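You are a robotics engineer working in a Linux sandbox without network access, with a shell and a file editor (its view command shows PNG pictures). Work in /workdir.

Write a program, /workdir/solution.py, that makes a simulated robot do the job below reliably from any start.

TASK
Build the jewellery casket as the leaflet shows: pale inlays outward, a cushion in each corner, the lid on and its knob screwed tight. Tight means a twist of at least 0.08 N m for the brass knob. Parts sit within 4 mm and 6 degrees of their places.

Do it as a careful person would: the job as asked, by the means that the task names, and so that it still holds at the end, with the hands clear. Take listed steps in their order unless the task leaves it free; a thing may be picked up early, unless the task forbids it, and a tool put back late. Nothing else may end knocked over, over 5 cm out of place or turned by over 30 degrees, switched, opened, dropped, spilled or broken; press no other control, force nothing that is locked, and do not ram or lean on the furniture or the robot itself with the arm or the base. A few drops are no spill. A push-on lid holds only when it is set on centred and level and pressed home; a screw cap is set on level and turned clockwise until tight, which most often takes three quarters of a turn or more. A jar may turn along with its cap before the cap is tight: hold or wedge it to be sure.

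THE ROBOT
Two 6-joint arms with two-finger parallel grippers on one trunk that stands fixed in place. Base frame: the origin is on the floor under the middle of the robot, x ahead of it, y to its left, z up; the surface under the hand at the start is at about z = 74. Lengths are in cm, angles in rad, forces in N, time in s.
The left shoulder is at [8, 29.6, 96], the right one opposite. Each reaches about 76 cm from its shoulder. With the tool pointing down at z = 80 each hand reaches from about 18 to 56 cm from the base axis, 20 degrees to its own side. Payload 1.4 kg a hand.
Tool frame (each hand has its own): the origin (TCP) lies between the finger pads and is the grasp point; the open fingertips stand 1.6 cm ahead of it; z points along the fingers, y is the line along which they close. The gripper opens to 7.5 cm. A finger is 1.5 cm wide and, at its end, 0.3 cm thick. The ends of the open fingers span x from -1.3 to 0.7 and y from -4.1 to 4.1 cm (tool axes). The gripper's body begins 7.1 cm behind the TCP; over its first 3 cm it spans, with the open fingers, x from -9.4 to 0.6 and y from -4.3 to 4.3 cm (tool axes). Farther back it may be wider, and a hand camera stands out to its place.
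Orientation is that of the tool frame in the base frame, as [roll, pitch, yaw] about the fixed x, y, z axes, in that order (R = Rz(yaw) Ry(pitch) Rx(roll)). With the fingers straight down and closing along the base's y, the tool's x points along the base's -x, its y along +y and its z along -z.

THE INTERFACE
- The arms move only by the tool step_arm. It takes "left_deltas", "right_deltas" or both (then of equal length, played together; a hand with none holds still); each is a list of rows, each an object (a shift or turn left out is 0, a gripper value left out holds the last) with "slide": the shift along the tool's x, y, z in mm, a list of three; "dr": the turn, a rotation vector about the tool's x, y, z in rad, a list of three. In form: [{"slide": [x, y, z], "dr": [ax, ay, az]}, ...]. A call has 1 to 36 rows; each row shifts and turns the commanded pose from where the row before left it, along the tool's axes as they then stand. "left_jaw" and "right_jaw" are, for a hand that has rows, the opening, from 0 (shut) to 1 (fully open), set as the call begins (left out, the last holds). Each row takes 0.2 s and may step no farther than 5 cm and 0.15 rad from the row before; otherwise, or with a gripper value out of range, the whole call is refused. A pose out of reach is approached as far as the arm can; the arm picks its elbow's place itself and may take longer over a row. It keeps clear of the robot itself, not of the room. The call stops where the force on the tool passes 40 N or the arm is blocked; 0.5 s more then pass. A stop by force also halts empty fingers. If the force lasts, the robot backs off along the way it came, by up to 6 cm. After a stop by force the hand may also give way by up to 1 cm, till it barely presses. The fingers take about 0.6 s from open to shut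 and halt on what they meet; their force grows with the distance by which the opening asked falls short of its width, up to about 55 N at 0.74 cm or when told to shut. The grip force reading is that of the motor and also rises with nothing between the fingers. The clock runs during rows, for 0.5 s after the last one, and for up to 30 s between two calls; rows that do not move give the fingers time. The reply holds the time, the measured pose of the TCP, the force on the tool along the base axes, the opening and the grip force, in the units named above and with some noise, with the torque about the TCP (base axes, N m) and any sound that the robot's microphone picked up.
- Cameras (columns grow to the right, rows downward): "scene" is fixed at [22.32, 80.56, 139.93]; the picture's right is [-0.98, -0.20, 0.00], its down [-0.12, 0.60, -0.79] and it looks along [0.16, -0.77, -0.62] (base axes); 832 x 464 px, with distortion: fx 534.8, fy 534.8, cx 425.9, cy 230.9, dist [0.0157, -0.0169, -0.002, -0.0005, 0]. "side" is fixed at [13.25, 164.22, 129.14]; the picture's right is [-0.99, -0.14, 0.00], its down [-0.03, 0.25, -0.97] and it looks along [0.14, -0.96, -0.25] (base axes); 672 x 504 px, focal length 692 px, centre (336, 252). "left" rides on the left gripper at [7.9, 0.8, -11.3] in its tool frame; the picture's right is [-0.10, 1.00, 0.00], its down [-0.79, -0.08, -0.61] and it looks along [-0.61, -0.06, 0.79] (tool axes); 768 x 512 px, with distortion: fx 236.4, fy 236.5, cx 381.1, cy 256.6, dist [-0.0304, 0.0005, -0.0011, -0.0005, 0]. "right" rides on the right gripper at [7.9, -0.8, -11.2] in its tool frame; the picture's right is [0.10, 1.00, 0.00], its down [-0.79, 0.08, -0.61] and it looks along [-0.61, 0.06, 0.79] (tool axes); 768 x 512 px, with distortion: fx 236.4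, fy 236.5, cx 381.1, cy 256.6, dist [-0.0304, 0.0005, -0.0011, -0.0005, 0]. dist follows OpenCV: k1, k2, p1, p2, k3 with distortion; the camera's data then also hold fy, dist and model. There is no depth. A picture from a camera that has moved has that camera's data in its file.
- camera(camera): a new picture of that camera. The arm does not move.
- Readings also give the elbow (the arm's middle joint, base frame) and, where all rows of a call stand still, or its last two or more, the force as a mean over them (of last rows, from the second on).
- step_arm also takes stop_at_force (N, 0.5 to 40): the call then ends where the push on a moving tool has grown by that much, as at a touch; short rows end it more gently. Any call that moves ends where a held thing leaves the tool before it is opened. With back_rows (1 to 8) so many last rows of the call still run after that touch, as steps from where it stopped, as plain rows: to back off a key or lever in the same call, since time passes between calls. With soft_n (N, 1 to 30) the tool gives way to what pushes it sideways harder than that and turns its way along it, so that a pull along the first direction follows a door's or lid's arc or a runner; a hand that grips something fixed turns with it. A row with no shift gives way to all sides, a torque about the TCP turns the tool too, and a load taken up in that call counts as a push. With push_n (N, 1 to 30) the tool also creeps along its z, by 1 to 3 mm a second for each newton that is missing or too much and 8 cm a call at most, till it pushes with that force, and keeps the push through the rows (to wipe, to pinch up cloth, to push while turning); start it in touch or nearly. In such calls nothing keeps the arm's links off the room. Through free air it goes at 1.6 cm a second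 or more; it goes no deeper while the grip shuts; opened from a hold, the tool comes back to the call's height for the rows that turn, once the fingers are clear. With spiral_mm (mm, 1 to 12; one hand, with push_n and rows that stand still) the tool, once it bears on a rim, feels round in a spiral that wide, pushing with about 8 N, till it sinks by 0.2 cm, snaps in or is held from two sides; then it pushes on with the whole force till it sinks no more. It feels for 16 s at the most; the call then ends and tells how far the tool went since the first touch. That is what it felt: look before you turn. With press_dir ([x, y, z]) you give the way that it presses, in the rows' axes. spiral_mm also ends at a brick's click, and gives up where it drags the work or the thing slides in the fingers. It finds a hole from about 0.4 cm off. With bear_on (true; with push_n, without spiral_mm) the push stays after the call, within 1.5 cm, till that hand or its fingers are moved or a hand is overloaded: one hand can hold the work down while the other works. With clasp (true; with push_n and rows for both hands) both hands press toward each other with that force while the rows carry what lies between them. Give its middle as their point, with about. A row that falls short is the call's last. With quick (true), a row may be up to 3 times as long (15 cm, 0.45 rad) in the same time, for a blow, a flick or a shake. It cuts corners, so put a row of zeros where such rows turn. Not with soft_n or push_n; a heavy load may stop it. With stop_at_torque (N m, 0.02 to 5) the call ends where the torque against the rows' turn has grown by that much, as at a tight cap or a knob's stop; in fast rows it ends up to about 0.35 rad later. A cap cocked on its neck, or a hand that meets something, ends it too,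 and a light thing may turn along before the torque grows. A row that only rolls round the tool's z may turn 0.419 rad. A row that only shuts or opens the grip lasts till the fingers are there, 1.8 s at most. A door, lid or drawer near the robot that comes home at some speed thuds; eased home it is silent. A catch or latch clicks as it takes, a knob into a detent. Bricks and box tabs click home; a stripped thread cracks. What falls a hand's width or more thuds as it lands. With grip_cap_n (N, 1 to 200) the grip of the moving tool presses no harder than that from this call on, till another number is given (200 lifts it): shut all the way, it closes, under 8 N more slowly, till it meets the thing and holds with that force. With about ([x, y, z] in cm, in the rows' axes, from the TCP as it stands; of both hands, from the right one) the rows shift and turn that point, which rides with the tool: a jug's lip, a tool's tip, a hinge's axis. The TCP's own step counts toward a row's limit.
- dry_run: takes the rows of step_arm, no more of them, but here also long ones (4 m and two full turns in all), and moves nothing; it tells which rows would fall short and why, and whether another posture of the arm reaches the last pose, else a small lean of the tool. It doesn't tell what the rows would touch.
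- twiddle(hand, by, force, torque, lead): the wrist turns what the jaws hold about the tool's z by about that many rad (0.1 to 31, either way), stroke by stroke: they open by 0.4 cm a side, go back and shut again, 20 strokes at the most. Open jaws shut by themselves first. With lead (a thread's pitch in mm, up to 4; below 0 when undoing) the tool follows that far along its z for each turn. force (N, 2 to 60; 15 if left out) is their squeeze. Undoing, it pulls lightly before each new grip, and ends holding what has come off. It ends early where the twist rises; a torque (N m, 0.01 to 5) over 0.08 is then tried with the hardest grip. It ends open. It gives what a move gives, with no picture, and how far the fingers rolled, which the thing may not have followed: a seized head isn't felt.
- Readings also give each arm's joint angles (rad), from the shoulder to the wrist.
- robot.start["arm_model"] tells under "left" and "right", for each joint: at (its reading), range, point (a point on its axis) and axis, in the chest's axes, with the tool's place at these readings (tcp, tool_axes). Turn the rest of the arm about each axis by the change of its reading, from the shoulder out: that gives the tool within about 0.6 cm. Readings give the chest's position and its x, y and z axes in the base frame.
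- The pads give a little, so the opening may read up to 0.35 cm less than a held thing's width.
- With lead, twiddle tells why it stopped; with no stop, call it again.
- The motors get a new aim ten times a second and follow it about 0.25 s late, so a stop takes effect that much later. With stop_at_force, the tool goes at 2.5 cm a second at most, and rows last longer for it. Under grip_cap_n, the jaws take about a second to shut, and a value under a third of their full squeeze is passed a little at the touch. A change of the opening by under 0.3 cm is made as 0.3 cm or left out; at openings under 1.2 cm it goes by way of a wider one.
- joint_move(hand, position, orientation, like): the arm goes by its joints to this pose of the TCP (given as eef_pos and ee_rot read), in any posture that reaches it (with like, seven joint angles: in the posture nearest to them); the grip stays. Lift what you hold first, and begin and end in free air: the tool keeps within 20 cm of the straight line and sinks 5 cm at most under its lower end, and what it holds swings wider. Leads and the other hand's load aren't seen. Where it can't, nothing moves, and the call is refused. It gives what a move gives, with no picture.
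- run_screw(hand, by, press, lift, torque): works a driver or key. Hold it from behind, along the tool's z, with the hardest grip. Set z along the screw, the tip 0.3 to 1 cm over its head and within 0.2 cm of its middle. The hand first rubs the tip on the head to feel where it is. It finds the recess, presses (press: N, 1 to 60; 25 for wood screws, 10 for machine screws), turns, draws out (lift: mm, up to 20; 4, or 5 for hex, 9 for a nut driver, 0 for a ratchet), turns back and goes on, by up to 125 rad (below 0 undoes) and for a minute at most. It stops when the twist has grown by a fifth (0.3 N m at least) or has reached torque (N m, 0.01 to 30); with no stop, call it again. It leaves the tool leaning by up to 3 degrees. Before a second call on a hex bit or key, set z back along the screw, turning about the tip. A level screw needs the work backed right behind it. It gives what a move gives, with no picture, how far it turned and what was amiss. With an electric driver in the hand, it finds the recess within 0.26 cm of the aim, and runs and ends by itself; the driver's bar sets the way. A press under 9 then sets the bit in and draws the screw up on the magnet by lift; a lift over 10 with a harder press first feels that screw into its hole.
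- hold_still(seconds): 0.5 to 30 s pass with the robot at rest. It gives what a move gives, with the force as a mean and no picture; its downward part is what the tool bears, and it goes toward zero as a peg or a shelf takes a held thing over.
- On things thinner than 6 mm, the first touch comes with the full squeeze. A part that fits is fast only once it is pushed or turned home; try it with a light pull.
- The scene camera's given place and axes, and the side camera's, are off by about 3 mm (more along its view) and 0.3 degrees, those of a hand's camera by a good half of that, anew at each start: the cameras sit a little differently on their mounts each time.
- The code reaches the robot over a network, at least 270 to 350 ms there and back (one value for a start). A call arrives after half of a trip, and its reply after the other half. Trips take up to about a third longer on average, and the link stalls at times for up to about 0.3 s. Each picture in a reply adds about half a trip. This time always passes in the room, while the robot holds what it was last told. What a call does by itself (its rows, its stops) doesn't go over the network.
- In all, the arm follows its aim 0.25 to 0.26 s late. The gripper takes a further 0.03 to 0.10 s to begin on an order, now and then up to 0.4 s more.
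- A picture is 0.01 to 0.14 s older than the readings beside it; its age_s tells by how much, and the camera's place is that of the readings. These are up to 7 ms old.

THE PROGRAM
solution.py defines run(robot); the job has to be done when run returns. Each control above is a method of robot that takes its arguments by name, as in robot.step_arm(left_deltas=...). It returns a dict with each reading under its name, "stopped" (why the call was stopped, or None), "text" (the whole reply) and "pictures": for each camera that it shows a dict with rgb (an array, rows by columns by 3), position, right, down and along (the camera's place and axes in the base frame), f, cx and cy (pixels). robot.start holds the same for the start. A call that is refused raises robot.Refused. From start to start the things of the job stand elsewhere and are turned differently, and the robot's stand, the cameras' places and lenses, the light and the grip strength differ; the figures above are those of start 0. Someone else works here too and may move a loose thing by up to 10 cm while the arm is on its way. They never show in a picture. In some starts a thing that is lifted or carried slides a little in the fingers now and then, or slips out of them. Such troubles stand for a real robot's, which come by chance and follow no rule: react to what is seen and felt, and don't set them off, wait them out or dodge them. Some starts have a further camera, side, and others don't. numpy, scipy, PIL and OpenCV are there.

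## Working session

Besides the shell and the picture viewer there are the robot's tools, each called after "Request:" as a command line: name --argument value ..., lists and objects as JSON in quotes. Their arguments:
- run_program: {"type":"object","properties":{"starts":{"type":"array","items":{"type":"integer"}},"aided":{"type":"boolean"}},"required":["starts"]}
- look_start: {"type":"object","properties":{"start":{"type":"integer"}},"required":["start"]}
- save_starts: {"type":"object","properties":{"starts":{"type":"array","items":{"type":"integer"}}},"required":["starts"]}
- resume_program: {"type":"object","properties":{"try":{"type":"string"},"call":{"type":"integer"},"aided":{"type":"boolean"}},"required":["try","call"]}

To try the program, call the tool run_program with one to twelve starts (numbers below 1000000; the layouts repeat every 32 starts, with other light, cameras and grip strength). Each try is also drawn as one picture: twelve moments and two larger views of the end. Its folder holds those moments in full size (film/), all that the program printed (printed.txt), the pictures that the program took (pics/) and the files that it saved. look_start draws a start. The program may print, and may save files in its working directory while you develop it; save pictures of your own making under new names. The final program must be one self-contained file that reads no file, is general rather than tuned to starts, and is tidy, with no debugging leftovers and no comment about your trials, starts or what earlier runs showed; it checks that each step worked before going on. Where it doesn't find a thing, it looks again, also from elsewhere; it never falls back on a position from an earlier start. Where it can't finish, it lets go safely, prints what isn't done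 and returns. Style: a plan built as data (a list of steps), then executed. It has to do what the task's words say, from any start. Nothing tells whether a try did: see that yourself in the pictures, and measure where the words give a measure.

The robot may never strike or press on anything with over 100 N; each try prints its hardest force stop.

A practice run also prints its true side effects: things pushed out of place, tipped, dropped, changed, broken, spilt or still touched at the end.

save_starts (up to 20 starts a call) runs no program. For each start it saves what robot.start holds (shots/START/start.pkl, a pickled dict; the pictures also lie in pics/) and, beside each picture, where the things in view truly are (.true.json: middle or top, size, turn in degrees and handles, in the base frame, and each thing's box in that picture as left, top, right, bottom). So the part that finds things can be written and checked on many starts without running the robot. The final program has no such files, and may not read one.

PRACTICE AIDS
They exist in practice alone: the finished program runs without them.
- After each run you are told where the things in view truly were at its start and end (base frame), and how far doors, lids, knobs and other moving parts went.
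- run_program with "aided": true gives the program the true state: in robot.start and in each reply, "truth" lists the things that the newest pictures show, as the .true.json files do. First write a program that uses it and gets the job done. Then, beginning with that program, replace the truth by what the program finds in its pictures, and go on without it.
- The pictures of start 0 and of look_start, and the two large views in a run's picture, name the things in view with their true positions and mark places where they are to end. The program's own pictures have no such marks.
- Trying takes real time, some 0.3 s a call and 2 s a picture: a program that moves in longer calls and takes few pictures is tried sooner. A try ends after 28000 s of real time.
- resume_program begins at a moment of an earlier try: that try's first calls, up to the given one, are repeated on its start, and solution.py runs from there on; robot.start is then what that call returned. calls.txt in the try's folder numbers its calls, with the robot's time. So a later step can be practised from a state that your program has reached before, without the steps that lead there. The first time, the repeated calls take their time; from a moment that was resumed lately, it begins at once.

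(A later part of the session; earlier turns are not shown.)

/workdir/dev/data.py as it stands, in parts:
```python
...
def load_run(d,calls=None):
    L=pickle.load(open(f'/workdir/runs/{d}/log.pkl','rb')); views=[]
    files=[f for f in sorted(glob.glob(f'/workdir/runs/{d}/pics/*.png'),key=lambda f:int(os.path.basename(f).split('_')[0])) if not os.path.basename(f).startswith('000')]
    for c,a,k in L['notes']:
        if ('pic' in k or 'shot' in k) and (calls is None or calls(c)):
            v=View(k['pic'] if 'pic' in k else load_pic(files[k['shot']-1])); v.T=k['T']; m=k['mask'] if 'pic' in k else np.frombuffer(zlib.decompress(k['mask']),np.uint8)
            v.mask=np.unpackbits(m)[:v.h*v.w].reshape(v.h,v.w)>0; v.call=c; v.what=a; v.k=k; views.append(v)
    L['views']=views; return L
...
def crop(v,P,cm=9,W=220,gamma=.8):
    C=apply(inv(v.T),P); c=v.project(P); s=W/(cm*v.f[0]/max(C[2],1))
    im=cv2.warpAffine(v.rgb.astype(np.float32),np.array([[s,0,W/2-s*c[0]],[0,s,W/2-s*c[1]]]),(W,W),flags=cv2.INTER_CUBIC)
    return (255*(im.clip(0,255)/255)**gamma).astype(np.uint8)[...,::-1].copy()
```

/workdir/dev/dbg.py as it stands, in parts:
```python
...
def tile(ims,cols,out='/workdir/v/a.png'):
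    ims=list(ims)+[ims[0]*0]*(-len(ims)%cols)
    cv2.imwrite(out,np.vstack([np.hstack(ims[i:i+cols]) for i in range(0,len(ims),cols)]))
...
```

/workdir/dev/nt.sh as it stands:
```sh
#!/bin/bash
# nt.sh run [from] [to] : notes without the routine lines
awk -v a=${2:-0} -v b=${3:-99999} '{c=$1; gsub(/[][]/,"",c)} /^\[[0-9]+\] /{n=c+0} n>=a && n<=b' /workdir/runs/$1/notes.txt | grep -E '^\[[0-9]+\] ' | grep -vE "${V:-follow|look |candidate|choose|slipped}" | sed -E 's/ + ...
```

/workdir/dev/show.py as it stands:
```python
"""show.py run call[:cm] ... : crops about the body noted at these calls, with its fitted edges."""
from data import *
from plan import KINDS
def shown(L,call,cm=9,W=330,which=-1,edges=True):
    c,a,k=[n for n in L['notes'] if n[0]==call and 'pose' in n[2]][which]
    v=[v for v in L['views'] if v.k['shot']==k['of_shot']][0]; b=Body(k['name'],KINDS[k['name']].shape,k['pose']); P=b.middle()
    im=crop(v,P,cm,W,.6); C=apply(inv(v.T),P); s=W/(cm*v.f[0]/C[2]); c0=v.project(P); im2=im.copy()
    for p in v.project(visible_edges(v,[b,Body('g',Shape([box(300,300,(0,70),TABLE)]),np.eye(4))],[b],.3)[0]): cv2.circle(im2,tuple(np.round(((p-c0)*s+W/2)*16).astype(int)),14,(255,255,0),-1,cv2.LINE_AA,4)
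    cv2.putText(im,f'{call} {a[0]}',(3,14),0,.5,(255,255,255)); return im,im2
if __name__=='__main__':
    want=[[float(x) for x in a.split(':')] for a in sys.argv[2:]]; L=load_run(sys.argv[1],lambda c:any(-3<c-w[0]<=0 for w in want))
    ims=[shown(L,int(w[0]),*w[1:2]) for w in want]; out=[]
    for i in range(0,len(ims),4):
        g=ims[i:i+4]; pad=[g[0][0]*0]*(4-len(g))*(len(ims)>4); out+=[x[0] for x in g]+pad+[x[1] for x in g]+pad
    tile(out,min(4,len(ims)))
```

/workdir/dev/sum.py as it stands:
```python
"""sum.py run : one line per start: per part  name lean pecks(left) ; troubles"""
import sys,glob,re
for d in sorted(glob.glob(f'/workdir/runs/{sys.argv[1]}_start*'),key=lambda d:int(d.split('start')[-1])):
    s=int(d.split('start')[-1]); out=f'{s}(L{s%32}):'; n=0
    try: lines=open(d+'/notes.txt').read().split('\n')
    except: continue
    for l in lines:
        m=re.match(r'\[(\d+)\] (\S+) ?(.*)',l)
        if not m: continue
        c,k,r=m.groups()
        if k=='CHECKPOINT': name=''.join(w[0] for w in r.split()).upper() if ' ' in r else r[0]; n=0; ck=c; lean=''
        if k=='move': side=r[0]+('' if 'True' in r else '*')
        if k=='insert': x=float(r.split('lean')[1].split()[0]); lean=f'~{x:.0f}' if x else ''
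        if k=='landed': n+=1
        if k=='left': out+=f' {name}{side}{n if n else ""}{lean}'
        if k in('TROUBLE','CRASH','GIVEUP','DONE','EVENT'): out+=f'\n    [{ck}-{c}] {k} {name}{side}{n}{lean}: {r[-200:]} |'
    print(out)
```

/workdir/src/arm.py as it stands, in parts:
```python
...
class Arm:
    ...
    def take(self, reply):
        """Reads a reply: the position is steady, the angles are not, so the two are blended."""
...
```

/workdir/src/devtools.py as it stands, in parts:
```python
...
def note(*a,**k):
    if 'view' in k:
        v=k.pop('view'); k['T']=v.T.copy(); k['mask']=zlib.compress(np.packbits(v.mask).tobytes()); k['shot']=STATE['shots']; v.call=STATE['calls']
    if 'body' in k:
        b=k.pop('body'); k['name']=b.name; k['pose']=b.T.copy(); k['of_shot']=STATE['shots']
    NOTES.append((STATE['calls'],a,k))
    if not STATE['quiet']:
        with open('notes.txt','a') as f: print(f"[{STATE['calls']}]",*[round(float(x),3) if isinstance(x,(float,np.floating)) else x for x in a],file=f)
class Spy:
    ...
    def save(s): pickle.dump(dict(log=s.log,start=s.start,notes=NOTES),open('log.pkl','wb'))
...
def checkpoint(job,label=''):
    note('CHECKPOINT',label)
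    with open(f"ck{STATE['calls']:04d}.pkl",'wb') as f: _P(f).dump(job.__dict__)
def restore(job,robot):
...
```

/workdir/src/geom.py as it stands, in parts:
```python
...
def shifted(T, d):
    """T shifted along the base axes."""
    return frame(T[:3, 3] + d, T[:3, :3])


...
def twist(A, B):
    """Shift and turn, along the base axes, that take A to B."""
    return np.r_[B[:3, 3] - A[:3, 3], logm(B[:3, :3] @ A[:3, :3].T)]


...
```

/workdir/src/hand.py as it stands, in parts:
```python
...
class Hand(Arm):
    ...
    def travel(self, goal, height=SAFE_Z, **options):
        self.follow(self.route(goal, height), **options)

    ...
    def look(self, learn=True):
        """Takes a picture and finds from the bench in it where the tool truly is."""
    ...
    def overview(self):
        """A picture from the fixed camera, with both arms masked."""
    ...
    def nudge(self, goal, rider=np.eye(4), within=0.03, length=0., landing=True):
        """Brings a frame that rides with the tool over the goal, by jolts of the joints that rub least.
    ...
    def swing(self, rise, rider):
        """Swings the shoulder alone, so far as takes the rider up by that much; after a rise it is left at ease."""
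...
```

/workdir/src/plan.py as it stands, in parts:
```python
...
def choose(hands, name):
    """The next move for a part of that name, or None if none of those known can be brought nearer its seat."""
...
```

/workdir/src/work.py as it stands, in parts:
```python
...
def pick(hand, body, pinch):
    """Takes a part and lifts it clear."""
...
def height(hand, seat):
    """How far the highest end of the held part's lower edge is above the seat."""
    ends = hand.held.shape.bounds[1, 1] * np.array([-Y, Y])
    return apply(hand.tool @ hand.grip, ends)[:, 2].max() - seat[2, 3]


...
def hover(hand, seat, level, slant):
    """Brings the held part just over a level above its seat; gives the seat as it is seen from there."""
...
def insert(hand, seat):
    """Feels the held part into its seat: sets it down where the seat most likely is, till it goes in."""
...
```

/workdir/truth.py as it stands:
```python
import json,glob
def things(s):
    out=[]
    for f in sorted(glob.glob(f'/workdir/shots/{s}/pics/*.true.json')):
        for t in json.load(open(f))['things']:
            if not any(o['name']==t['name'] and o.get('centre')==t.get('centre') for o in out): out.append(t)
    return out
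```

View /workdir/v/a.png

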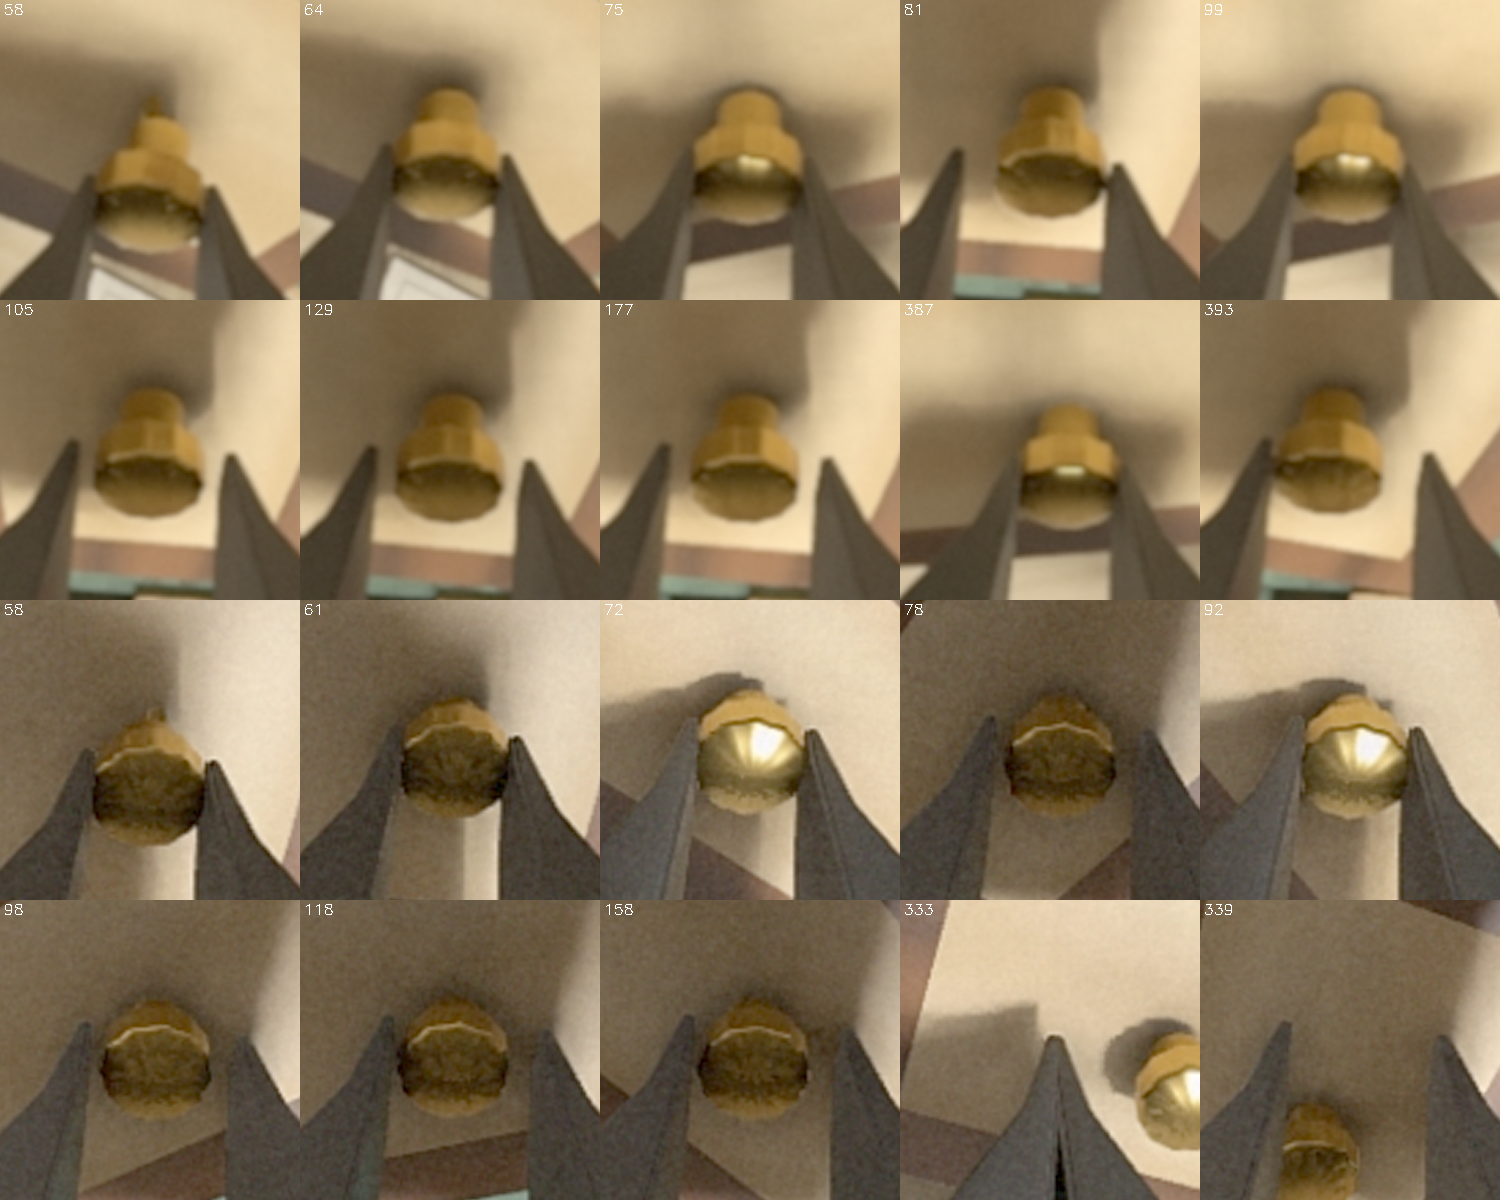

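```bash
cd /workdir/dev; python3 pk.py 021,024 post; python3 sum.py 024 | cut -c1-220
```

```text
21_0 58 l pitch -20 yaw -90 n 2 OK last(cam,side) [-0.2  0.4] sunk [-0.5  0.4] scat [0.2 0.2] z -3.2 yaw -0.1
21_0 98 l pitch -5 yaw -90 n 9 OK last(cam,side) [-0.1  0.2] sunk [-0.   0.1] scat [0.4 0.5] z -1.3 yaw -0.4
21_0 183 l pitch 10 yaw -90 n 4 OK last(cam,side) [0.2 0.8] sunk [0.2 0.7] scat [0.3 0.3] z -1.0 yaw 0.0
21_0 233 l pitch 10 yaw 90 n 2 OK last(cam,side) [-0.3 -0.3] sunk [-0.2 -0.2] scat [0.1 0. ] z -3.7 yaw -0.2
21_22 53 r pitch -30 yaw 90 n 18 -- last(cam,side) [ 3.8 -6.9] sunk  scat [1.8 2.4] z -0.3 yaw 0.4
21_26 59 l pitch -5 yaw -90 n 4 OK last(cam,side) [-0.2  0.3] sunk [-0.1  0.4] scat [0.1 0.2] z -1.5 yaw 0.0
21_26 108 r pitch -20 yaw 0 n 18 OK last(cam,side) [-0.3  0.4] sunk [-0.5  0.3] scat [0.6 0.7] z -1.1 yaw -0.0
21_26 302 l pitch 0 yaw -90 n 4 OK last(cam,side) [-0.2  0.4] sunk [-0.1  0.5] scat [0.1 0.4] z -1.0 yaw 0.1
21_26 350 l pitch -5 yaw -90 n 14 OK last(cam,side) [ 0.8 -0.3] sunk [ 1.  -0.1] scat [1.4 0.9] z -5.8 yaw -0.0
21_3 52 r pitch 15 yaw -90 n 10 OK last(cam,side) [-0.4 -1. ] sunk [-0.3 -1. ] scat [0.6 0.7] z -0.6 yaw 0.2
21_3 180 l pitch -25 yaw 0 n 27 OK last(cam,side) [-0.9  0. ] sunk [-1.   0.2] scat [0.6 0.5] z -0.4 yaw -0.1
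21_3 432 r pitch -5 yaw 0 n 1 OK last(cam,side) [0.3 0.4] sunk [0.3 0.2] scat [0. 0.] z -2.7 yaw 0.4
21_3 477 l pitch -5 yaw -90 n 11 OK last(cam,side) [-0.1  0.2] sunk [-0.3  0.1] scat [0.3 0.7] z -1.0 yaw -0.2
24_0 65 l pitch -10 yaw 0 n 14 OK last(cam,side) [-0.1  0.3] sunk [0. 0.] scat [0.5 0.5] z -1.3 yaw -0.1
24_0 185 l pitch -5 yaw 0 n 1 OK last(cam,side) [ 0.3 -0.2] sunk [ 0.3 -0.2] scat [0. 0.] z -5.2 yaw 0.2
24_0 226 l pitch -25 yaw -90 n 12 OK last(cam,side) [-0.8  0.3] sunk [-0.9  0.5] scat [0.7 0.5] z -1.2 yaw -0.0
24_0 344 l pitch 10 yaw 90 n 1 OK last(cam,side) [-0.1 -0.5] sunk [-0.  -0.4] scat [0. 0.] z -7.0 yaw -0.2
24_11 54 r pitch -30 yaw 0 n 40 -- last(cam,side) [0.5 0.8] sunk  scat [0.8 1. ] z -0.6 yaw 0.1
24_22 55 r pitch -30 yaw 90 n 40 -- last(cam,side) [0.4 1. ] sunk  scat [0.8 1.3] z -0.9 yaw -0.1
24_22 514 l pitch -15 yaw 0 n 16 OK last(cam,side) [ 0.6 -0.2] sunk [ 0.5 -0.1] scat [0.9 1. ] z -0.5 yaw -0.1
24_22 681 l pitch 5 yaw 90 n 11 OK last(cam,side) [-0.5 -0.1] sunk [-0.3  0.1] scat [0.5 0.2] z -1.1 yaw -0.3
24_22 808 l pitch -15 yaw 0 n 7 OK last(cam,side) [-0.9 -0.8] sunk [-1.5  0. ] scat [0.7 0.4] z -2.4 yaw -0.1
24_22 903 l pitch 0 yaw -90 n 1 OK last(cam,side) [-0.2  0.7] sunk [-0.1  0.7] scat [0. 0.] z -3.8 yaw -0.1
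24_23 53 l pitch -25 yaw 0 n 1 OK last(cam,side) [ 0.  -0.1] sunk [-0.4  0.3] scat [0. 0.] z -5.9 yaw -0.0
24_23 99 r pitch -35 yaw 0 n 9 OK last(cam,side) [-0.1  0.1] sunk [-0.3  0.2] scat [0.4 0.4] z -0.8 yaw -0.0
24_23 210 l pitch -5 yaw -90 n 1 OK last(cam,side) [0.9 0.4] sunk [1.  0.3] scat [0. 0.] z -4.4 yaw 0.1
24_23 251 r pitch -15 yaw 90 n 5 OK last(cam,side) [ 0.2 -0.3] sunk [ 0.3 -0.3] scat [0.3 0.2] z -0.6 yaw -0.3
24_26 52 l pitch -10 yaw 0 n 4 OK last(cam,side) [ 0.2 -0.2] sunk [ 0.2 -0.1] scat [0.3 0.6] z -0.7 yaw 0.1
24_26 109 r pitch -20 yaw 0 n 1 OK last(cam,side) [-0.4 -0.2] sunk [-0.3 -0.3] scat [0. 0.] z -4.0 yaw 0.2
24_26 150 l pitch 0 yaw 0 n 2 OK last(cam,side) [ 0.7 -0.1] sunk [ 0.6 -0. ] scat [0.  0.3] z -2.5 yaw -0.1
24_26 191 l pitch -5 yaw 0 n 1 OK last(cam,side) [0.2 0.3] sunk [0.3 0.1] scat [0. 0.] z -3.7 yaw 0.2
24_3 54 r pitch 15 yaw -90 n 3 OK last(cam,side) [-0.3  0.4] sunk [-0.3  0.4] scat [0.4 0.3] z -1.6 yaw 0.1
24_3 107 l pitch -25 yaw 0 n 22 OK last(cam,side) [-0.3  0. ] sunk [-0.1  0.1] scat [0.5 0.5] z -0.5 yaw -0.1
24_3 317 r pitch -5 yaw 90 n 14 OK last(cam,side) [-2.  -0.3] sunk [-1.3 -0. ] scat [0.5 0.6] z 0.2 yaw -0.3
24_3 457 l pitch 15 yaw -90 n 9 OK last(cam,side) [0.4 0.7] sunk [0.4 0.5] scat [0.6 0.5] z -0.8 yaw 0.0
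0(L0):
    [31-34] TROUBLE pr0: the right arm would not be let there |
    [36-37] TROUBLE pr0: the right arm would not be let there |
    [39-42] TROUBLE pl*0: the left arm would not be let there | pl14 pl1 pl12 pl1 LPl1 LPl1 SPl1 SPl1 LDl2 CDl2 CDl1 cr cl cr cl
    [830-866] TROUBLE cl0: the cushion has not gone all the way down |
    [868-897] TROUBLE cl0: no cushion is found that a hand can bring to its place |
    [899-928] TROUBLE cl0: no cushion is found that a hand can bring to its place |
    [930-959] TROUBLE cl0: no cushion is found that a hand can bring to its place |
    [961-990] TROUBLE cl0: no cushion is found that a hand can bring to its place |
    [992-1021] TROUBLE cl0: no cushion is found that a hand can bring to its place |
    [992-1021] CRASH cl0:  File "/workdir/src/job.py", line 60, in advance |     raise Trouble(f'no {name} is found that a hand can bring to its place') | hand.Trouble: no cushion is found that a hand can bring to its pl
3(L3): pr3 pl22
    [286-292] TROUBLE pr0: the post lies otherwise than it seemed |
    [294-321] EVENT pr0: slid 0.237 0.341 [-7.1   0.15  2.74 -0.21 23.71  0.03] |
    [294-405] EVENT pr12: slid 0.154 0.291 [  6.05   0.09   1.61   0.17 -21.74  -0.01] | pr14
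    [426-432] TROUBLE pl0: the post lies otherwise than it seemed | pl9 LPl1~10
    [585-606] EVENT LPl0: slid 0.088 0.228 [-0.28  0.02  1.35  0.03 20.14  0.17] |
    [585-610] EVENT LPl0: slid 0.156 0.263 [  0.83   0.22 -11.61   0.32 -22.32   0.11] |
    [585-729] TROUBLE LPl5: the long panel does not go in | LPl5
    [585-760] CRASH LPl5: ^^^^^^^^^^^^^^ |   File "/workdir/src/work.py", line 295, in place |     raise Trouble(f'the {body.name} has not gone all the way down') | hand.Trouble: the long panel has not gone all the way d
11(L11):
    [31-443] TROUBLE pr40: the post does not go in | pr40
    [31-465] CRASH pr40: ^^^^^^^^^^^^^^^^^^^^ |   File "/workdir/src/work.py", line 295, in place |     raise Trouble(f'the {body.name} has not gone all the way down') | hand.Trouble: the post has not gone all the way do
22(L22):
    [31-465] TROUBLE pr40: the post does not go in | pr40 pl16 pl11
    [787-804] EVENT pl0: slid 0.169 0.255 [-1.   -0.08  2.33  0.16  0.07 -0.12] | pl7 pl1 LPl1 LPl1 SPl1 SPl1 LDl1
    [1165-1183] EVENT CDl0: slid 0.041 0.178 [ 0.02  0.06 -1.21  0.08 11.73  0.08] |
    [1165-1187] EVENT CDl0: slid 0.082 0.179 [ -0.44  -0.13   1.54  -0.07 -12.44  -0.18] | CDl2 CDl1 cl
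    [1274-1310] TROUBLE cl0: the cushion has not gone all the way down | cl
    [1346-1371] TROUBLE cr0: the fingers did not close on the cushion |
    [1373-1380] TROUBLE cr0: the cushion is not where it was seen | cl
    [1417-1446] TROUBLE cl0: no cushion is found that a hand can bring to its place | cr
    [1512-1541] TROUBLE cr0: no cushion is found that a hand can bring to its place |
    [1543-1572] TROUBLE cr0: no cushion is found that a hand can bring to its place |
    [1543-1572] CRASH cr0:  File "/workdir/src/job.py", line 60, in advance |     raise Trouble(f'no {name} is found that a hand can bring to its place') | hand.Trouble: no cushion is found that a hand can bring to its p
23(L23):
    [31-53] EVENT pl0: slid 0.243 0.372 [ 1.5   0.06  1.72  0.02 -0.26 -0.03] | pl1 pr9 pl1 pr5
    [321-330] TROUBLE LPl0: the long panel is not where it was seen |
    [332-350] EVENT LPl0: slid 0.082 0.19 [ -4.82   0.01 -10.54   0.26  -7.44  -0.05] |
    [332-447] EVENT LPl12~2: slid 0.107 0.213 [ 4.22 -0.03 15.3  -0.29  7.51  0.05] | LPl13~2
    [468-497] TROUBLE LPl0: no long panel is found that a hand can bring to its place |
    [499-528] TROUBLE LPl0: no long panel is found that a hand can bring to its place |
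    [530-559] TROUBLE LPl0: no long panel is found that a hand can bring to its place |
    [561-590] TROUBLE LPl0: no long panel is found that a hand can bring to its place |
    [592-621] TROUBLE LPl0: no long panel is found that a hand can bring to its place |
    [592-621] CRASH LPl0: le "/workdir/src/job.py", line 60, in advance |     raise Trouble(f'no {name} is found that a hand can bring to its place') | hand.Trouble: no long panel is found that a hand can bring to its pl
26(L26): pl4 pr1 pl2 pl1 LPl2
    [212-260] TROUBLE LPl2: the long panel has not gone all the way down | LPl1 LPl1 SPl1 SPl1 LDl2
    [514-531] EVENT CDl0: slid 0.07 0.191 [ 1.67 -0.26 -1.92  0.23  0.09  0.37] | CDl16 CDl1 cl cr
    [811-832] EVENT cl0: slid 0.137 0.419 [ 0.76 -0.17  4.01  0.11  0.01 -0.13] | cl cr lr1
    [921-1313] TROUBLE kl1: the knob does not get tight | kl1
    [1344-1351] TROUBLE kl0: the knob is not where it was seen |
    [1353-1382] TROUBLE kl0: no knob is found that a hand can bring to its place |
    [1384-1413] TROUBLE kl0: no knob is found that a hand can bring to its place |
    [1415-1444] TROUBLE kl0: no knob is found that a hand can bring to its place |
    [1446-1475] TROUBLE kl0: no knob is found that a hand can bring to its place |
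    [1446-1475] CRASH kl0: |   File "/workdir/src/job.py", line 60, in advance |     raise Trouble(f'no {name} is found that a hand can bring to its place') | hand.Trouble: no knob is found that a hand can bring to its p
```

```bash
cd /workdir; W=150 bash dev/nt.sh 024_start3 100 290 | grep -v "scene\|heldpose\|nudged" | cut -c1-140 | sed -n 1,60p
```

```text
[103] held 0.323 0.341 [-0.17 -0.97 -0.28 -0.1 0.04 -0.02] wide [3.18 -0.07 -5.37 -0.09 -4.24 0.04]
[107] held 0.294 0.305 [0.06 -0.1 -0.03 -0.04 0.11 0.07] wide [-4.47 -0.03 0.18 -0.01 11.63 0.04]
[107] insert post lean 0.0 q [-0.44 0.95 0.79 1. 0.17 -0.43]
[111] held 0.201 0.201 [0.09 -0.01 -0.11 -0. 0.14 0.] wide [-8.67 -0. 15. 0.04 20.92 -0.01]
[116] landed wish [-0.03 0.02 -0.07] seen [0.28 0.06 -1.08 0.79 0.32 0.31] read [-0.26 -0.12 -1.65]
[121] landed wish [-0.21 -0.09 -0.13] seen [0.12 0.24 -0.88 0.88 0.29 0.12] read [-0.79 0.31 -1.76]
[126] landed wish [-0.29 -0.28 -0.11] seen [-0.44 -0.94 -0.35 0.59 0.34 -0.06] read [-0.52 -0.25 -1.3]
[131] landed wish [-0.25 -0.08 -0.22] seen [-0.3 -0.8 -0.47 0.66 0.33 -0.18] read [-0.45 -0.08 -1.18]
[135] landed wish [-0.45 0.15 0.04] seen [0.05 -0.27 -0.81 0.8 0.29 -0.1] read [-0.35 -0.06 -1.42]
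[141] landed wish [-0.48 0.39 0.12] seen [-0.2 0.66 -0.55 1.02 0.24 -0.01] read [-0.75 0.93 -1.04]
[145] held 0.19 0.23 [0.06 -0.16 -0.02 0.02 -0.02 0.02] wide [-7.96 -0. 12.57 0.04 19.45 -0.01]
[155] landed wish [-0.76 0.12 -0.13] seen [-0.41 1.35 0.06 0.9 0.63 0.02] read [-1.35 0.37 -1.06]
[164] landed wish [-0.69 -0. 0.6] seen [-0.05 0.3 -0.83 0.69 0.6 -0.07] read [-0.53 -0.45 -1.62]
[169] landed wish [-0.8 -0.08 -0.27] seen [-1.22 0.67 0.11 0.74 0.77 -0.09] read [-1.83 0.04 -1.05]
[172] landed wish [-0.8 -0.08 -0.27] seen [-1.03 0.61 0.05 0.74 0.76 -0.09] read [-1.91 0.08 -1.15]
[178] landed wish [0.82 -0.14 0.06] seen [0.38 0.24 -0.93 0.72 0.56 -0.06] read [0.02 -0.39 -1.48]
[184] landed wish [-0.8 -0.08 -0.27] seen [-0.31 -0.44 -0.55 0.5 0.68 -0.16] read [-0.79 -1.02 -1.19]
[188] held 0.213 0.184 [-0.04 -0.01 -0.09 0. 0.08 0.02] wide [-7.4 -0.02 11.92 0.1 20.77 -0.07]
[192] landed wish [0.82 -0.14 0.06] seen [-0.16 -1.17 -0.22 -0.34 0.68 -0.08] read [-0.28 -0.46 -1.02]
[196] landed wish [1.04 -0.1 -0.41] seen [0.67 -0.55 -0.03 -0.14 0.52 -0.27] read [0.3 -0.36 -0.76]
[211] landed wish [-0.92 -0.02 -0.31] seen [-0.22 0.14 -0.61 -0.03 0.66 -0.26] read [-0.94 -0.27 -1.22]
[219] landed wish [1.08 0.12 -0.18] seen [0.85 0.24 -0.78 0.02 0.44 -0.2] read [0.22 0.02 -2.04]
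[228] landed wish [-1.29 -0.15 0.76] seen [-0.51 -0.05 -0.27 -0.1 0.7 -0.15] read [-1.25 -0.26 -0.94]
[240] landed wish [-1.29 -0.15 0.76] seen [-0.3 -0.25 -0.47 -0.26 0.63 0.15] read [-0.99 -0.65 -1.37]
[244] held 0.23 0.273 [0.01 -0.01 0. 0.08 0. -0.01] wide [2.82 0.01 -5.35 0.05 -4.97 0.01]
[255] landed wish [-1.29 -0.15 0.76] seen [-1.47 -0.84 0.12 -0.35 1.05 0.42] read [-2.45 -0.26 -1.21]
[261] landed wish [0.27 1.04 -0.07] seen [0.03 1.02 0.01 0.2 0.73 0.25] read [-0.97 1.41 -1.08]
[268] landed wish [-1.29 -0.15 0.76] seen [-1.23 -0.72 0.13 -0.37 1.02 0.52] read [-2.14 -0.2 -1.11]
[277] landed wish [1.08 0.12 -0.18] seen [0.28 -0.03 -3.36 -0.09 0.9 0.33] read [-0.73 0.49 -4.42]
[279] sink -0.45 0.05 [11.5 -5.2 -0.6]
[280] sunk 21 0.186 [0.13 -0.15 0.19 -0.18 -0.25 -0.26]
[282] jaw 2.6 200 -> 2.62 0.1
[286] left post 0.294 111 [-0.07 -0.11 -0.02 -0.03 -0.06 0.24] high 0.295 [-0.29 -0.29 0.34 -0.18 -0.25 -0.61]
[286] leftpose
[286] CHECKPOINT post
[286] move right [26.96 0.85 77.13] [44.4 -8.57 75.45] True tool [0. -5. 0.2]
```

```bash
cd /workdir; W=150 bash dev/nt.sh 024_start11 31 260 | grep -v "scene\|heldpose\|nudged" | cut -c1-140 | sed -n 1,45p
```

```text
[31] CHECKPOINT post
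[31] move right [44.7 -8.03 78.2] [60.21 -8.23 75.45] True tool [0. -30. 0.02]
[37] inspect post 0.333 0.0 50 [0.54 0.37 -0.03 -0.04 -0.03 1.21]
[40] inspect post 0.332 0.001 52 [0.12 0.54 -0.02 -0. 0. 1.5]
[44] jaw 0 200 -> 1.73 51.0
[50] held 0.389 0.386 [-0.2 0.25 -0.27 0.06 -0.04 -0.18] wide [0.25 0.03 -0.46 0.05 -0.35 -0.08]
[54] held 0.274 0.298 [-0.02 -0.03 0.09 -0. -0.18 -0.01] wide [1.96 0. -3.55 0.06 -3.87 -0.03]
[54] insert post lean 0.0 q [0.41 1.09 0.54 1.03 -0.18 0.39]
[58] held 0.281 0.283 [0. 0.01 0.04 0.01 -0.01 -0.] wide [4.55 -0.05 -7.6 0.11 -6.78 -0.02]
[64] landed wish [-0.03 0.02 -0.07] seen [0.81 -1.06 -0.33 -0.47 -0.78 0.07] read [0.88 -1.16 -0.56]
[69] landed wish [-0.03 0.02 -0.07] seen [-0.37 0.14 -0.29 -0.23 -0.5 0.16] read [-0.18 -0.04 -0.64]
[72] landed wish [0.18 -0.05 -0.16] seen [-0.3 0.1 -0.69 -0.28 -0.46 0.17] read [-0.25 0.05 -0.54]
[88] landed wish [0.2 -0.07 0.06] seen [-0.11 0.93 -1.5 -0.11 -0.64 0.09] read [-0.02 0.68 -1.73]
[93] landed wish [0.2 -0.07 0.06] seen [-0.41 -0.19 -0.42 -0.42 -0.51 0.2] read [0.12 -0.31 -0.9]
[103] landed wish [0.44 -0.16 -0.33] seen [0.63 0.23 -0.46 -0.21 -0.7 0.08] read [0.6 0.35 -0.33]
[107] held 0.279 0.274 [-0. 0.02 -0.04 0. 0. -0.01] wide [0.14 -0.01 -0.06 0.02 0.33 -0.03]
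[116] landed wish [0.26 -0.32 -0.28] seen [1.83 -0.13 0.37 -0.49 -0.78 -0.28] read [0.36 -0.92 -0.57]
[119] landed wish [0.19 -0.35 0.1] seen [2.02 -0.84 -0.32 -0.6 -0.88 -0.31] read [0.86 -1.58 -1.49]
[124] landed wish [0.19 -0.35 0.1] seen [0.64 0.39 -0.96 -0.31 -0.6 -0.22] read [-0.51 -0.49 -1.96]
[127] landed wish [0.19 -0.35 0.1] seen [0.06 0.63 -1.33 -0.32 -0.42 -0.15] read [-0.63 -0.07 -2.23]
[139] landed wish [0.12 -0.52 0.34] seen [-0.02 0.86 -1.49 -0.35 -0.53 0.28] read [-0.99 -0.06 -2.74]
[150] landed wish [0.12 -0.52 0.34] seen [0.84 -0.83 -0.43 -0.69 -0.6 0.29] read [-0.37 -1.85 -1.44]
[154] held 0.285 0.271 [0.02 0.01 -0.03 0.11 0.06 -0.11] wide [7.94 -0.01 -2.78 0.05 -16.49 -0.03]
[166] landed wish [-0.01 -0.58 -0.08] seen [-0.08 -1.75 -0.42 -0.98 0.25 -0.4] read [-0.44 -2.11 -1.22]
[172] landed wish [-0.02 -0.49 -0.2] seen [-0.61 -0.79 -0.55 -0.87 0.35 -0.39] read [-0.69 -1.18 -1.41]
[179] landed wish [0.19 -0.35 0.1] seen [-0.06 -1.24 -0.39 -0.76 0.3 -0.45] read [-0.29 -1.48 -1.37]
[192] landed wish [0.19 -0.35 0.1] seen [-0.14 -0.45 -0.45 -0.71 0.26 0.22] read [-0.36 -0.87 -1.38]
[199] landed wish [0.41 -0.19 -0.68] seen [0.33 -0.29 -0.59 -0.8 0.25 0.06] read [0.02 -0.81 -1.29]
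[210] landed wish [-1.12 0.14 0.71] seen [-1.96 1.5 0.85 -0.19 0.92 0.66] read [-2.39 1. 0.05]
[214] held 0.304 0.274 [-0.06 -0.03 -0.05 -0.03 0.12 0.05] wide [9.01 0.05 -5.12 -0.06 -22.04 0.01]
[221] landed wish [-1.12 0.14 0.71] seen [-1.61 -0.78 -0.39 -0.99 -0.04 0.96] read [-1.72 -0.51 -0.87]
[231] landed wish [-1.12 0.14 0.71] seen [-0.97 0.74 -0.9 -0.69 -0.19 0.82] read [-1.46 0.59 -1.59]
[236] landed wish [-1.23 0.08 -0.91] seen [0.13 -2.68 -0.62 -1.39 -0.12 0.58] read [-0.35 -2.78 -1.42]
[241] landed wish [-1.23 0.08 -0.91] seen [-1.95 -1.11 -0.5 -1.1 0.46 0.13] read [-1.9 -0.9 -1.17]
[253] landed wish [-1.23 0.08 -0.91] seen [0.36 0.71 -1.05 -0.9 0.71 -1.3] read [-0.59 0.31 -1.56]
```

```bash
cd /workdir; V="candidate|slipped|heldpose|choose" W=150 bash dev/nt.sh 024_start23 312 356; echo; V="candidate|slipped|heldpose|choose|follow" W=150 bash dev/nt.sh 024_start3 286 304;  echo; V="candidate|slipped|heldpose|choose|follow" W=150 bash dev/nt.sh 024_start22 1346 1382
```

```text
[312] look right 0.96 293 [0.85 -0.55 0.5 -0.05 -0.13 -0.02]
[312] landed wish [-0.22 -0.56 0.02] seen [0.26 0.27 -5.02 0.29 -0.96 -0.15] read [1.23 -0.32 -5.52]
[314] follow right 4 q err [-0. 3. -29. 32. 5. -1.]
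[314] sink -0.45 0.127 [12.5 7.8 0.9]
[315] look right 0.94 283 [0.21 -0.88 -0.78 -0.11 0.04 -0.06]
[315] sunk 4 0.474 [0.25 0.33 0.47 0.04 -0.45 -0.01]
[317] jaw 2.6 200 -> 2.64 0.1
[319] follow right 6 q err [-1. 2. -2. -2. 0. -1.]
[320] look right 0.96 357 [0.24 -0.82 -1.21 -0.18 0.08 -0.04]
[321] scene
[321] left post 0.415 132 [0.04 -0.19 -0.01 0.03 -0.01 0.25] high 0.45 [0.45 -1.71 3.1 0.82 -0.1 -0.5]
[321] leftpose
[321] CHECKPOINT long panel
[321] move left [59.51 29.45 77.6] [60.94 4.95 76.7] True tool [0. 20. 89.86]
[323] follow right 22 q err [3. 12. -14. 7. 0. 3.]
[326] follow left 15 q err [-5. 12. -29. -10. -5. 1.]
[327] look left 0.82 698 [-2.67 -1.89 -2.12 -0.03 0.69 -0.42]
[327] inspect long panel -0.11 0 66 [0.14 0.03 -0. 0. -0.03 0.11]
[329] follow left 3 q err [1. 15. 5. -3. -5. -4.]
[330] look left 0.82 663 [1.01 1.86 -0.32 -0.12 -0.11 0.26]
[330] inspect long panel -0.197 0 48 [0.01 0.04 -0. -0. 0.01 -0.08]
[330] TROUBLE the long panel is not where it was seen
[332] follow left 5 q err [-0. 1. -24. 3. -1. 1.]
[332] CHECKPOINT long panel
[332] move left [63.81 29.44 77.6] [49.74 4.97 76.7] True tool [0. -10. -90.14]
[335] follow left 6 q err [2. 7. 6. 4. 1. 5.]
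[336] look left 0.73 513 [-0.15 -1.83 -0.98 -0.28 0.42 -0.04]
[336] inspect long panel 0.098 0 91 [0.02 0.35 -0. -0. -0.14 -0.15]
[338] follow left 2 q err [-1. 10. -16. 7. -5. -1.]
[339] look left 0.67 439 [-0.11 -0.01 0.49 0.03 0.05 0.01]
[339] inspect long panel 0.117 0 84 [0.03 0.02 0. 0. -0.04 -0.03]
[341] follow left 4 q err [-0. 14. 4. 8. -2. 5.]
[342] nudged 4.9 0.6 hover -7.327
[343] look left 0.6 283 [0.24 -0.08 -0.09 0.1 0.02 -0.02]
[344] jaw 0 200 -> 0.64 49.5
[346] follow left 3 q err [0. 4. 39. -28. -1. -4.]
[348] follow left 11 q err [1. 14. -38. 12. 1. -1.]
[349] look left 0.74 520 [7.36 0.08 -0.63 -0.21 0.17 -0.2]
[350] scene
[350] held 0.082 0.19 [-0.02 -1.34 0.11 0.82 -0.04 0.6] wide [-4.82 0.01 -10.54 0.26 -7.44 -0.05]
[350] EVENT slid 0.082 0.19 [-4.82 0.01 -10.54 0.26 -7.44 -0.05]
[352] follow left 11 q err [-4. -4. 14. -2. -2. -1.]
[353] look left 0.92 332 [2.83 -1.38 -0.53 0.12 0.19 -0.61]
[354] scene
[354] held 0.123 0.185 [0.16 0.19 0.03 0.02 -0.11 0.09] wide [3.18 0.31 6.52 0.22 5.02 0.11]
[354] insert long panel lean 2.0 q [-0.6 1.04 0.49 1.52 -0.01 0.97]
[356] follow left 3 q err [3. 9. -2. 4. -4. 2.]

[286] scene
[286] left post 0.294 111 [-0.07 -0.11 -0.02 -0.03 -0.06 0.24] high 0.295 [-0.29 -0.29 0.34 -0.18 -0.25 -0.61]
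[286] leftpose
[286] CHECKPOINT post
[286] move right [26.96 0.85 77.13] [44.4 -8.57 75.45] True tool [0. -5. 0.2]
[292] look right 0.95 382 [-0.65 0.75 -1.42 -0.31 0.08 0.14]
[292] inspect post 0.311 0.111 65 [-0.1 0.28 -0.01 -0.03 0.13 89.91]
[292] TROUBLE the post lies otherwise than it seemed
[294] CHECKPOINT post
[294] move right [26.71 9.99 77.13] [44.4 -8.57 75.45] True tool [0. -5. 90.2]
[298] look right 0.92 338 [0.47 -0.8 -2.8 -0.33 -0.3 0.04]
[298] inspect post 0.394 0.56 65 [0.15 -0.01 -0.07 0.03 -0.14 0.54]
[301] look right 0.94 303 [-0. -0.5 -0.39 -0.01 0.04 0.03]
[301] inspect post 0.398 0.366 64 [0.08 0.01 -0.12 0.05 -0.08 0.69]

[1346] scene
[1346] left cushion 0.262 51 [-0.25 -0.04 -0.01 0.01 -0. 0.08] high 0.289 [0.49 2.56 4.69 0.15 0.28 0.47]
[1346] leftpose
[1346] CHECKPOINT cushion
[1346] move right [38.77 -27.98 75.96] [42.77 5.66 76.7] True tool [-0. -10. 90.19]
[1352] look right 0.79 283 [1.66 -0.31 2.35 0.33 -0.03 -0.19]
[1352] inspect cushion 0.41 0 64 [-1.69 -3.33 1.67 -2.58 3.33 2.13]
[1355] look right 0.71 148 [0.93 -0.03 1.02 -0.18 -0.15 -0.]
[1355] inspect cushion -0.274 0 65 [4.5 -4.5 0. 0. 0. 0.]
[1368] nudged 1.9 1.9 2.1 2.5 4.3 4.7 4.8 4.4 2.6 3.4 3.2 1.6 hover 3.752
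[1369] look right 0.68 100 [2.12 -0.46 0.99 -0.14 0.15 0.24]
[1370] jaw 0 8 -> 0.0 27.7
[1371] jaw 6.2 200 -> 6.23 0.0
[1371] TROUBLE the fingers did not close on the cushion
[1373] CHECKPOINT cushion
[1373] move right [38.69 -28.25 76.14] [42.77 5.66 76.7] True tool [-0. -10. 90.19]
[1377] look right 0.75 222 [-0.35 0.29 0.38 -0.26 0.16 -0.08]
[1377] inspect cushion -0.313 0 63 [4.5 -4.5 0. 0. 0. 0.]
[1380] look right 0.72 149 [0.5 -0.37 0.58 -0.1 0. 0.15]
[1380] inspect cushion -0.267 0 67 [-4.5 -3. 0. 0. 0. 0.]
[1380] TROUBLE the cushion is not where it was seen
[1382] CHECKPOINT cushion
[1382] move left [25.1 -16.34 76.5] [42.74 16. 76.7] True tool [0. 10. -89.81]
```

```bash
cd /workdir/dev; python3 show.py 024_start23 327:22 330:22 336:22 339:22
```

```text
(no output)
```

View /workdir/v/a.png

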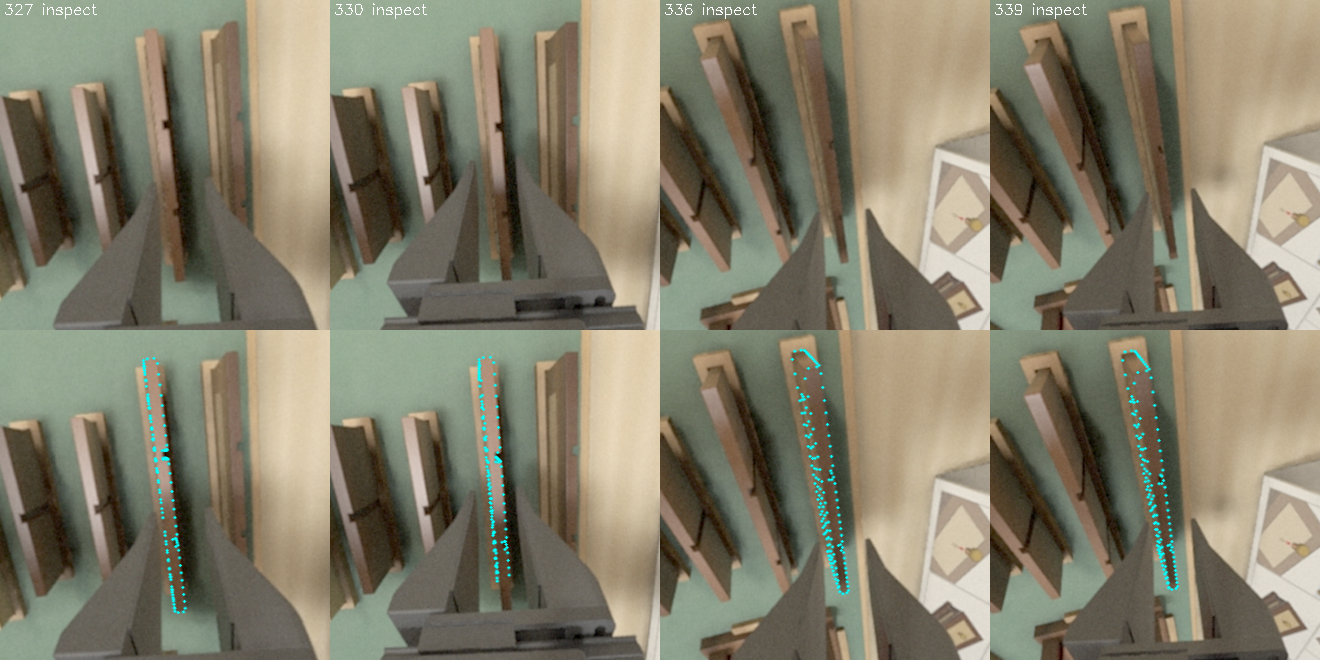

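```bash
cd /workdir; sed -n 918,924p runs/024_start26/calls.txt | cut -c1-150; echo '{"file": "/workdir/runs/024_start26/ck0921.pkl"}' > resume.json
cat > solution.py <<'E'
import sys,os; sys.path.insert(0,'/workdir/src'); from job import *
def run(robot):
    robot=Spy(robot); job=Job(robot)
    try:
        restore(job,robot)
        m=choose(job.hands,'knob'); h=m.hand; job.use(h); pick(h,m.body,m.pinch); seat=m.target; grip=h.grip
        h.travel(shifted(seat,2.3*Z)@inv(grip)); h.look()
        t=hover(h,seat,0.72,np.eye(4)); h.nudge(shifted(t,.72*Z),grip,.03); checkpoint(job,'over')
        h.swing(-height(h,t)-0.1,grip); v=h.look(learn=False); note('landed',twist(t,h.held.T)*MM,h.force,body=h.held); h.overview()
        h.go(shifted(h.tool,-1.0*Z),step=.3,free=False); v=h.look(learn=False); note('pushed',twist(t,h.held.T)*MM,h.force,body=h.held); h.overview()
        h.go(shifted(h.tool,-0.2*Z),step=.3,free=False); checkpoint(job,'pushed')
        for k in range(2):
            h.take(robot.twiddle(hand=h.side,by=6.0,force=15,torque=0.15,lead=1.5)); note('tw',h.reply['text'][-300:].replace('\n',' | '),h.reply['stopped'],h.gap)
            v=h.look(learn=False); note('after',twist(t,h.held.T)*MM,h.force,body=h.held); h.overview()
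    except Exception:
        import traceback; note('CRASH', traceback.format_exc().replace('\n', ' | ')[-700:])
    finally: robot.save()
E
```

```text
918 1262.7 s dry_run
919 1264.3 s step_arm
920 1264.7 s camera
921 1265.3 s camera
922 1268.8 s dry_run
923 1275.2 s step_arm
924 1275.7 s dry_run
```

Request:
resume_program --try "024_start26" --call 921

```text
start 26: the program ran to its end; ended at 1381 s after 43 calls; force stops 0; side effects: jc knob is still touched; picture: runs/025_start26/film.png
truly, at the start (base frame, cm): corner post middle [25.6, 6.7, 78.2], turned 39.0 degrees; corner post middle [24.5, 16.6, 78.2], turned -55.0 degrees; corner post middle [39.3, 20.0, 78.2], turned 176.0 degrees; corner post middle [40.6, -33.1, 77.1], turned -20.0 degrees; long side panel middle [53.4, 29.5, 77.6], turned -90.0 degrees; long side panel middle [49.1, 29.5, 77.6], turned -90.0 degrees; short end panel middle [44.8, 29.5, 77.6], turned -90.0 degrees; short end panel middle [40.5, 29.5, 77.6], turned -90.0 degrees; long divider middle [36.2, 29.5, 76.8], turned -90.0 degrees; cross divider middle [31.9, 29.5, 76.8], turned -90.0 degrees; cross divider middle [27.6, 29.5, 76.8], turned -90.0 degrees; red velvet cushion middle [36.3, -16.0, 76.5], turned -90.0 degrees; red velvet cushion middle [36.3, -24.5, 76.5], turned -90.0 degrees; red velvet cushion middle [27.5, -33.0, 76.2], turned 119.0 degrees; red velvet cushion middle [29.5, -17.9, 76.5], turned -149.0 degrees; casket lid middle [48.7, -20.0, 77.5], turned -90.0 degrees
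truly, at the end (base frame, cm): corner post middle [39.4, 13.0, 78.6], turned 89.0 degrees; corner post middle [50.6, 13.1, 78.6], turned 0.0 degrees; corner post middle [39.4, -3.0, 78.6], turned 180.0 degrees; corner post middle [50.6, -3.1, 78.6], turned -90.0 degrees; long side panel middle [50.6, 5.0, 79.2], turned 90.0 degrees; long side panel middle [39.4, 5.0, 79.2], turned -90.0 degrees; short end panel middle [45.0, -3.1, 79.2], turned 0.0 degrees; short end panel middle [45.1, 13.0, 79.2], turned -180.0 degrees; long divider middle [45.0, 5.0, 78.4], turned -90.0 degrees; cross divider middle [45.0, 7.6, 78.4], turned 0.0 degrees; cross divider middle [45.0, 2.5, 78.4], turned 0.0 degrees; red velvet cushion middle [47.8, 10.3, 78.1], turned 175.0 degrees; red velvet cushion middle [42.5, 0.1, 78.1], turned 1.0 degrees; red velvet cushion middle [47.7, -0.3, 78.1], turned -91.0 degrees; red velvet cushion middle [42.2, 10.0, 78.1], turned -180.0 degrees; casket lid middle [45.1, 4.7, 82.1], turned -90.0 degrees
```

```bash
cd /workdir; V="follow|look |scene" W=420 bash dev/nt.sh 025_start26
```

```text
[921] choose knob 0 0 [[2.93]]
[927] inspect knob 0.153 0 24 [0.88 -1.35 -0.01 -0.02 0.07 -0.]
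[930] inspect knob 0.055 0 25 [0.69 -4.3 0.01 -0. -0.05 0.]
[933] nudged 3.5 0.5 hover -0.625
[935] jaw 0 20 -> 2.37 16.3
[948] aim lid [0.22 0.11] 0.0
[949] nudged 3.4 0.3 hover 4.798
[949] CHECKPOINT over
[951] landed [0.17 -0.01 8.47 0.64 -0.16 -0.37] [-7. 3.9 2.2]
[955] pushed [0.33 -0.26 8.39 0.39 -0.48 -0.35] [7.3 -3.3 10.]
[958] CHECKPOINT pushed
[959] TEXT ['fingers rolled: 3.368', 'strokes: 5', 'stopped: the arm has no room for the strokes']
[959] tw _finger_force: 0.0 | right_joint angles: [-0.609, 0.176, 0.0, 1.566, 1.449, 1.58, -0.367] | right_elbow: [11.49, -33.81, 122.01] | chest position: [0.0, 0.01, 96.0] | chest axes: [[1.0, 0.0, 0.0], [0.0, 1.0, 0.0], [0.0, 0.0, 1.0]] | fingers rolled: 3.368 | strokes: 5 | stopped: the arm has no room for the strokes the arm has no room for the strokes 2.35
[960] after [-3.48 0.09 -6.78 1.85 -5.68 140.67] [4.4 -4.7 1.5]
[962] TEXT ['fingers rolled: 0.052', 'strokes: 3', 'stopped: the arm has no room for the strokes']
[962] tw ht_finger_force: 0.0 | right_joint angles: [-0.609, 0.175, 0.0, 1.567, 1.449, 1.58, -0.367] | right_elbow: [11.38, -33.8, 122.0] | chest position: [0.0, 0.01, 96.0] | chest axes: [[1.0, 0.0, 0.0], [0.0, 1.0, 0.0], [0.0, 0.0, 1.0]] | fingers rolled: 0.052 | strokes: 3 | stopped: the arm has no room for the strokes the arm has no room for the strokes 2.32
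[963] after [6.34 2.14 -6.43 1.23 -8.03 140.73] [7.2 -6.3 2.7]
```

```bash
cd /workdir/dev; ls ../runs/025_start26/pics | head -30; cat > /tmp/k.py <<'E'
import sys; sys.path.insert(0,'/workdir/dev')
from data import *
L=load_run('025_start26')
ims=[]
for v in L['views']:
    if v.call<926: continue
    P=np.array([45.37,5.11,83.8]) if v.call>942 else np.array([22.9,22.46,76]) if v.call<936 else None
    if P is None: continue
    im=crop(v,P,7 if v.w<800 else 9,300,.6); cv2.putText(im,str(v.call),(3,14),0,.5,(255,255,255)); ims.append(im)
tile(ims,5)
E
python3 /tmp/k.py
```

```text
1000_left.json
1000_left.png
1001_scene.json
1001_scene.png
1004_left.json
1004_left.png
1007_left.json
1007_left.png
1008_scene.json
1008_scene.png
1011_left.json
1011_left.png
1012_scene.json
1012_scene.png
1015_left.json
1015_left.png
1016_scene.json
1016_scene.png
1020_left.json
1020_left.png
1021_scene.json
1021_scene.png
1023_left.json
1023_left.png
1024_scene.json
1024_scene.png
981_scene.json
981_scene.png
987_left.json
987_left.pngTraceback (most recent call last):
  File "/tmp/k.py", line 3, in <module>
    L=load_run('025_start26')
  File "/workdir/dev/data.py", line 15, in load_run
    v.mask=np.unpackbits(m)[:v.h*v.w].reshape(v.h,v.w)>0; v.call=c; v.what=a; v.k=k; views.append(v)
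           ~~~~~~~~~~~~~~~~~~~~~~~~~~~~~~~~~~^^^^^^^^^
ValueError: cannot reshape array of size 386048 into shape (512,768)
```

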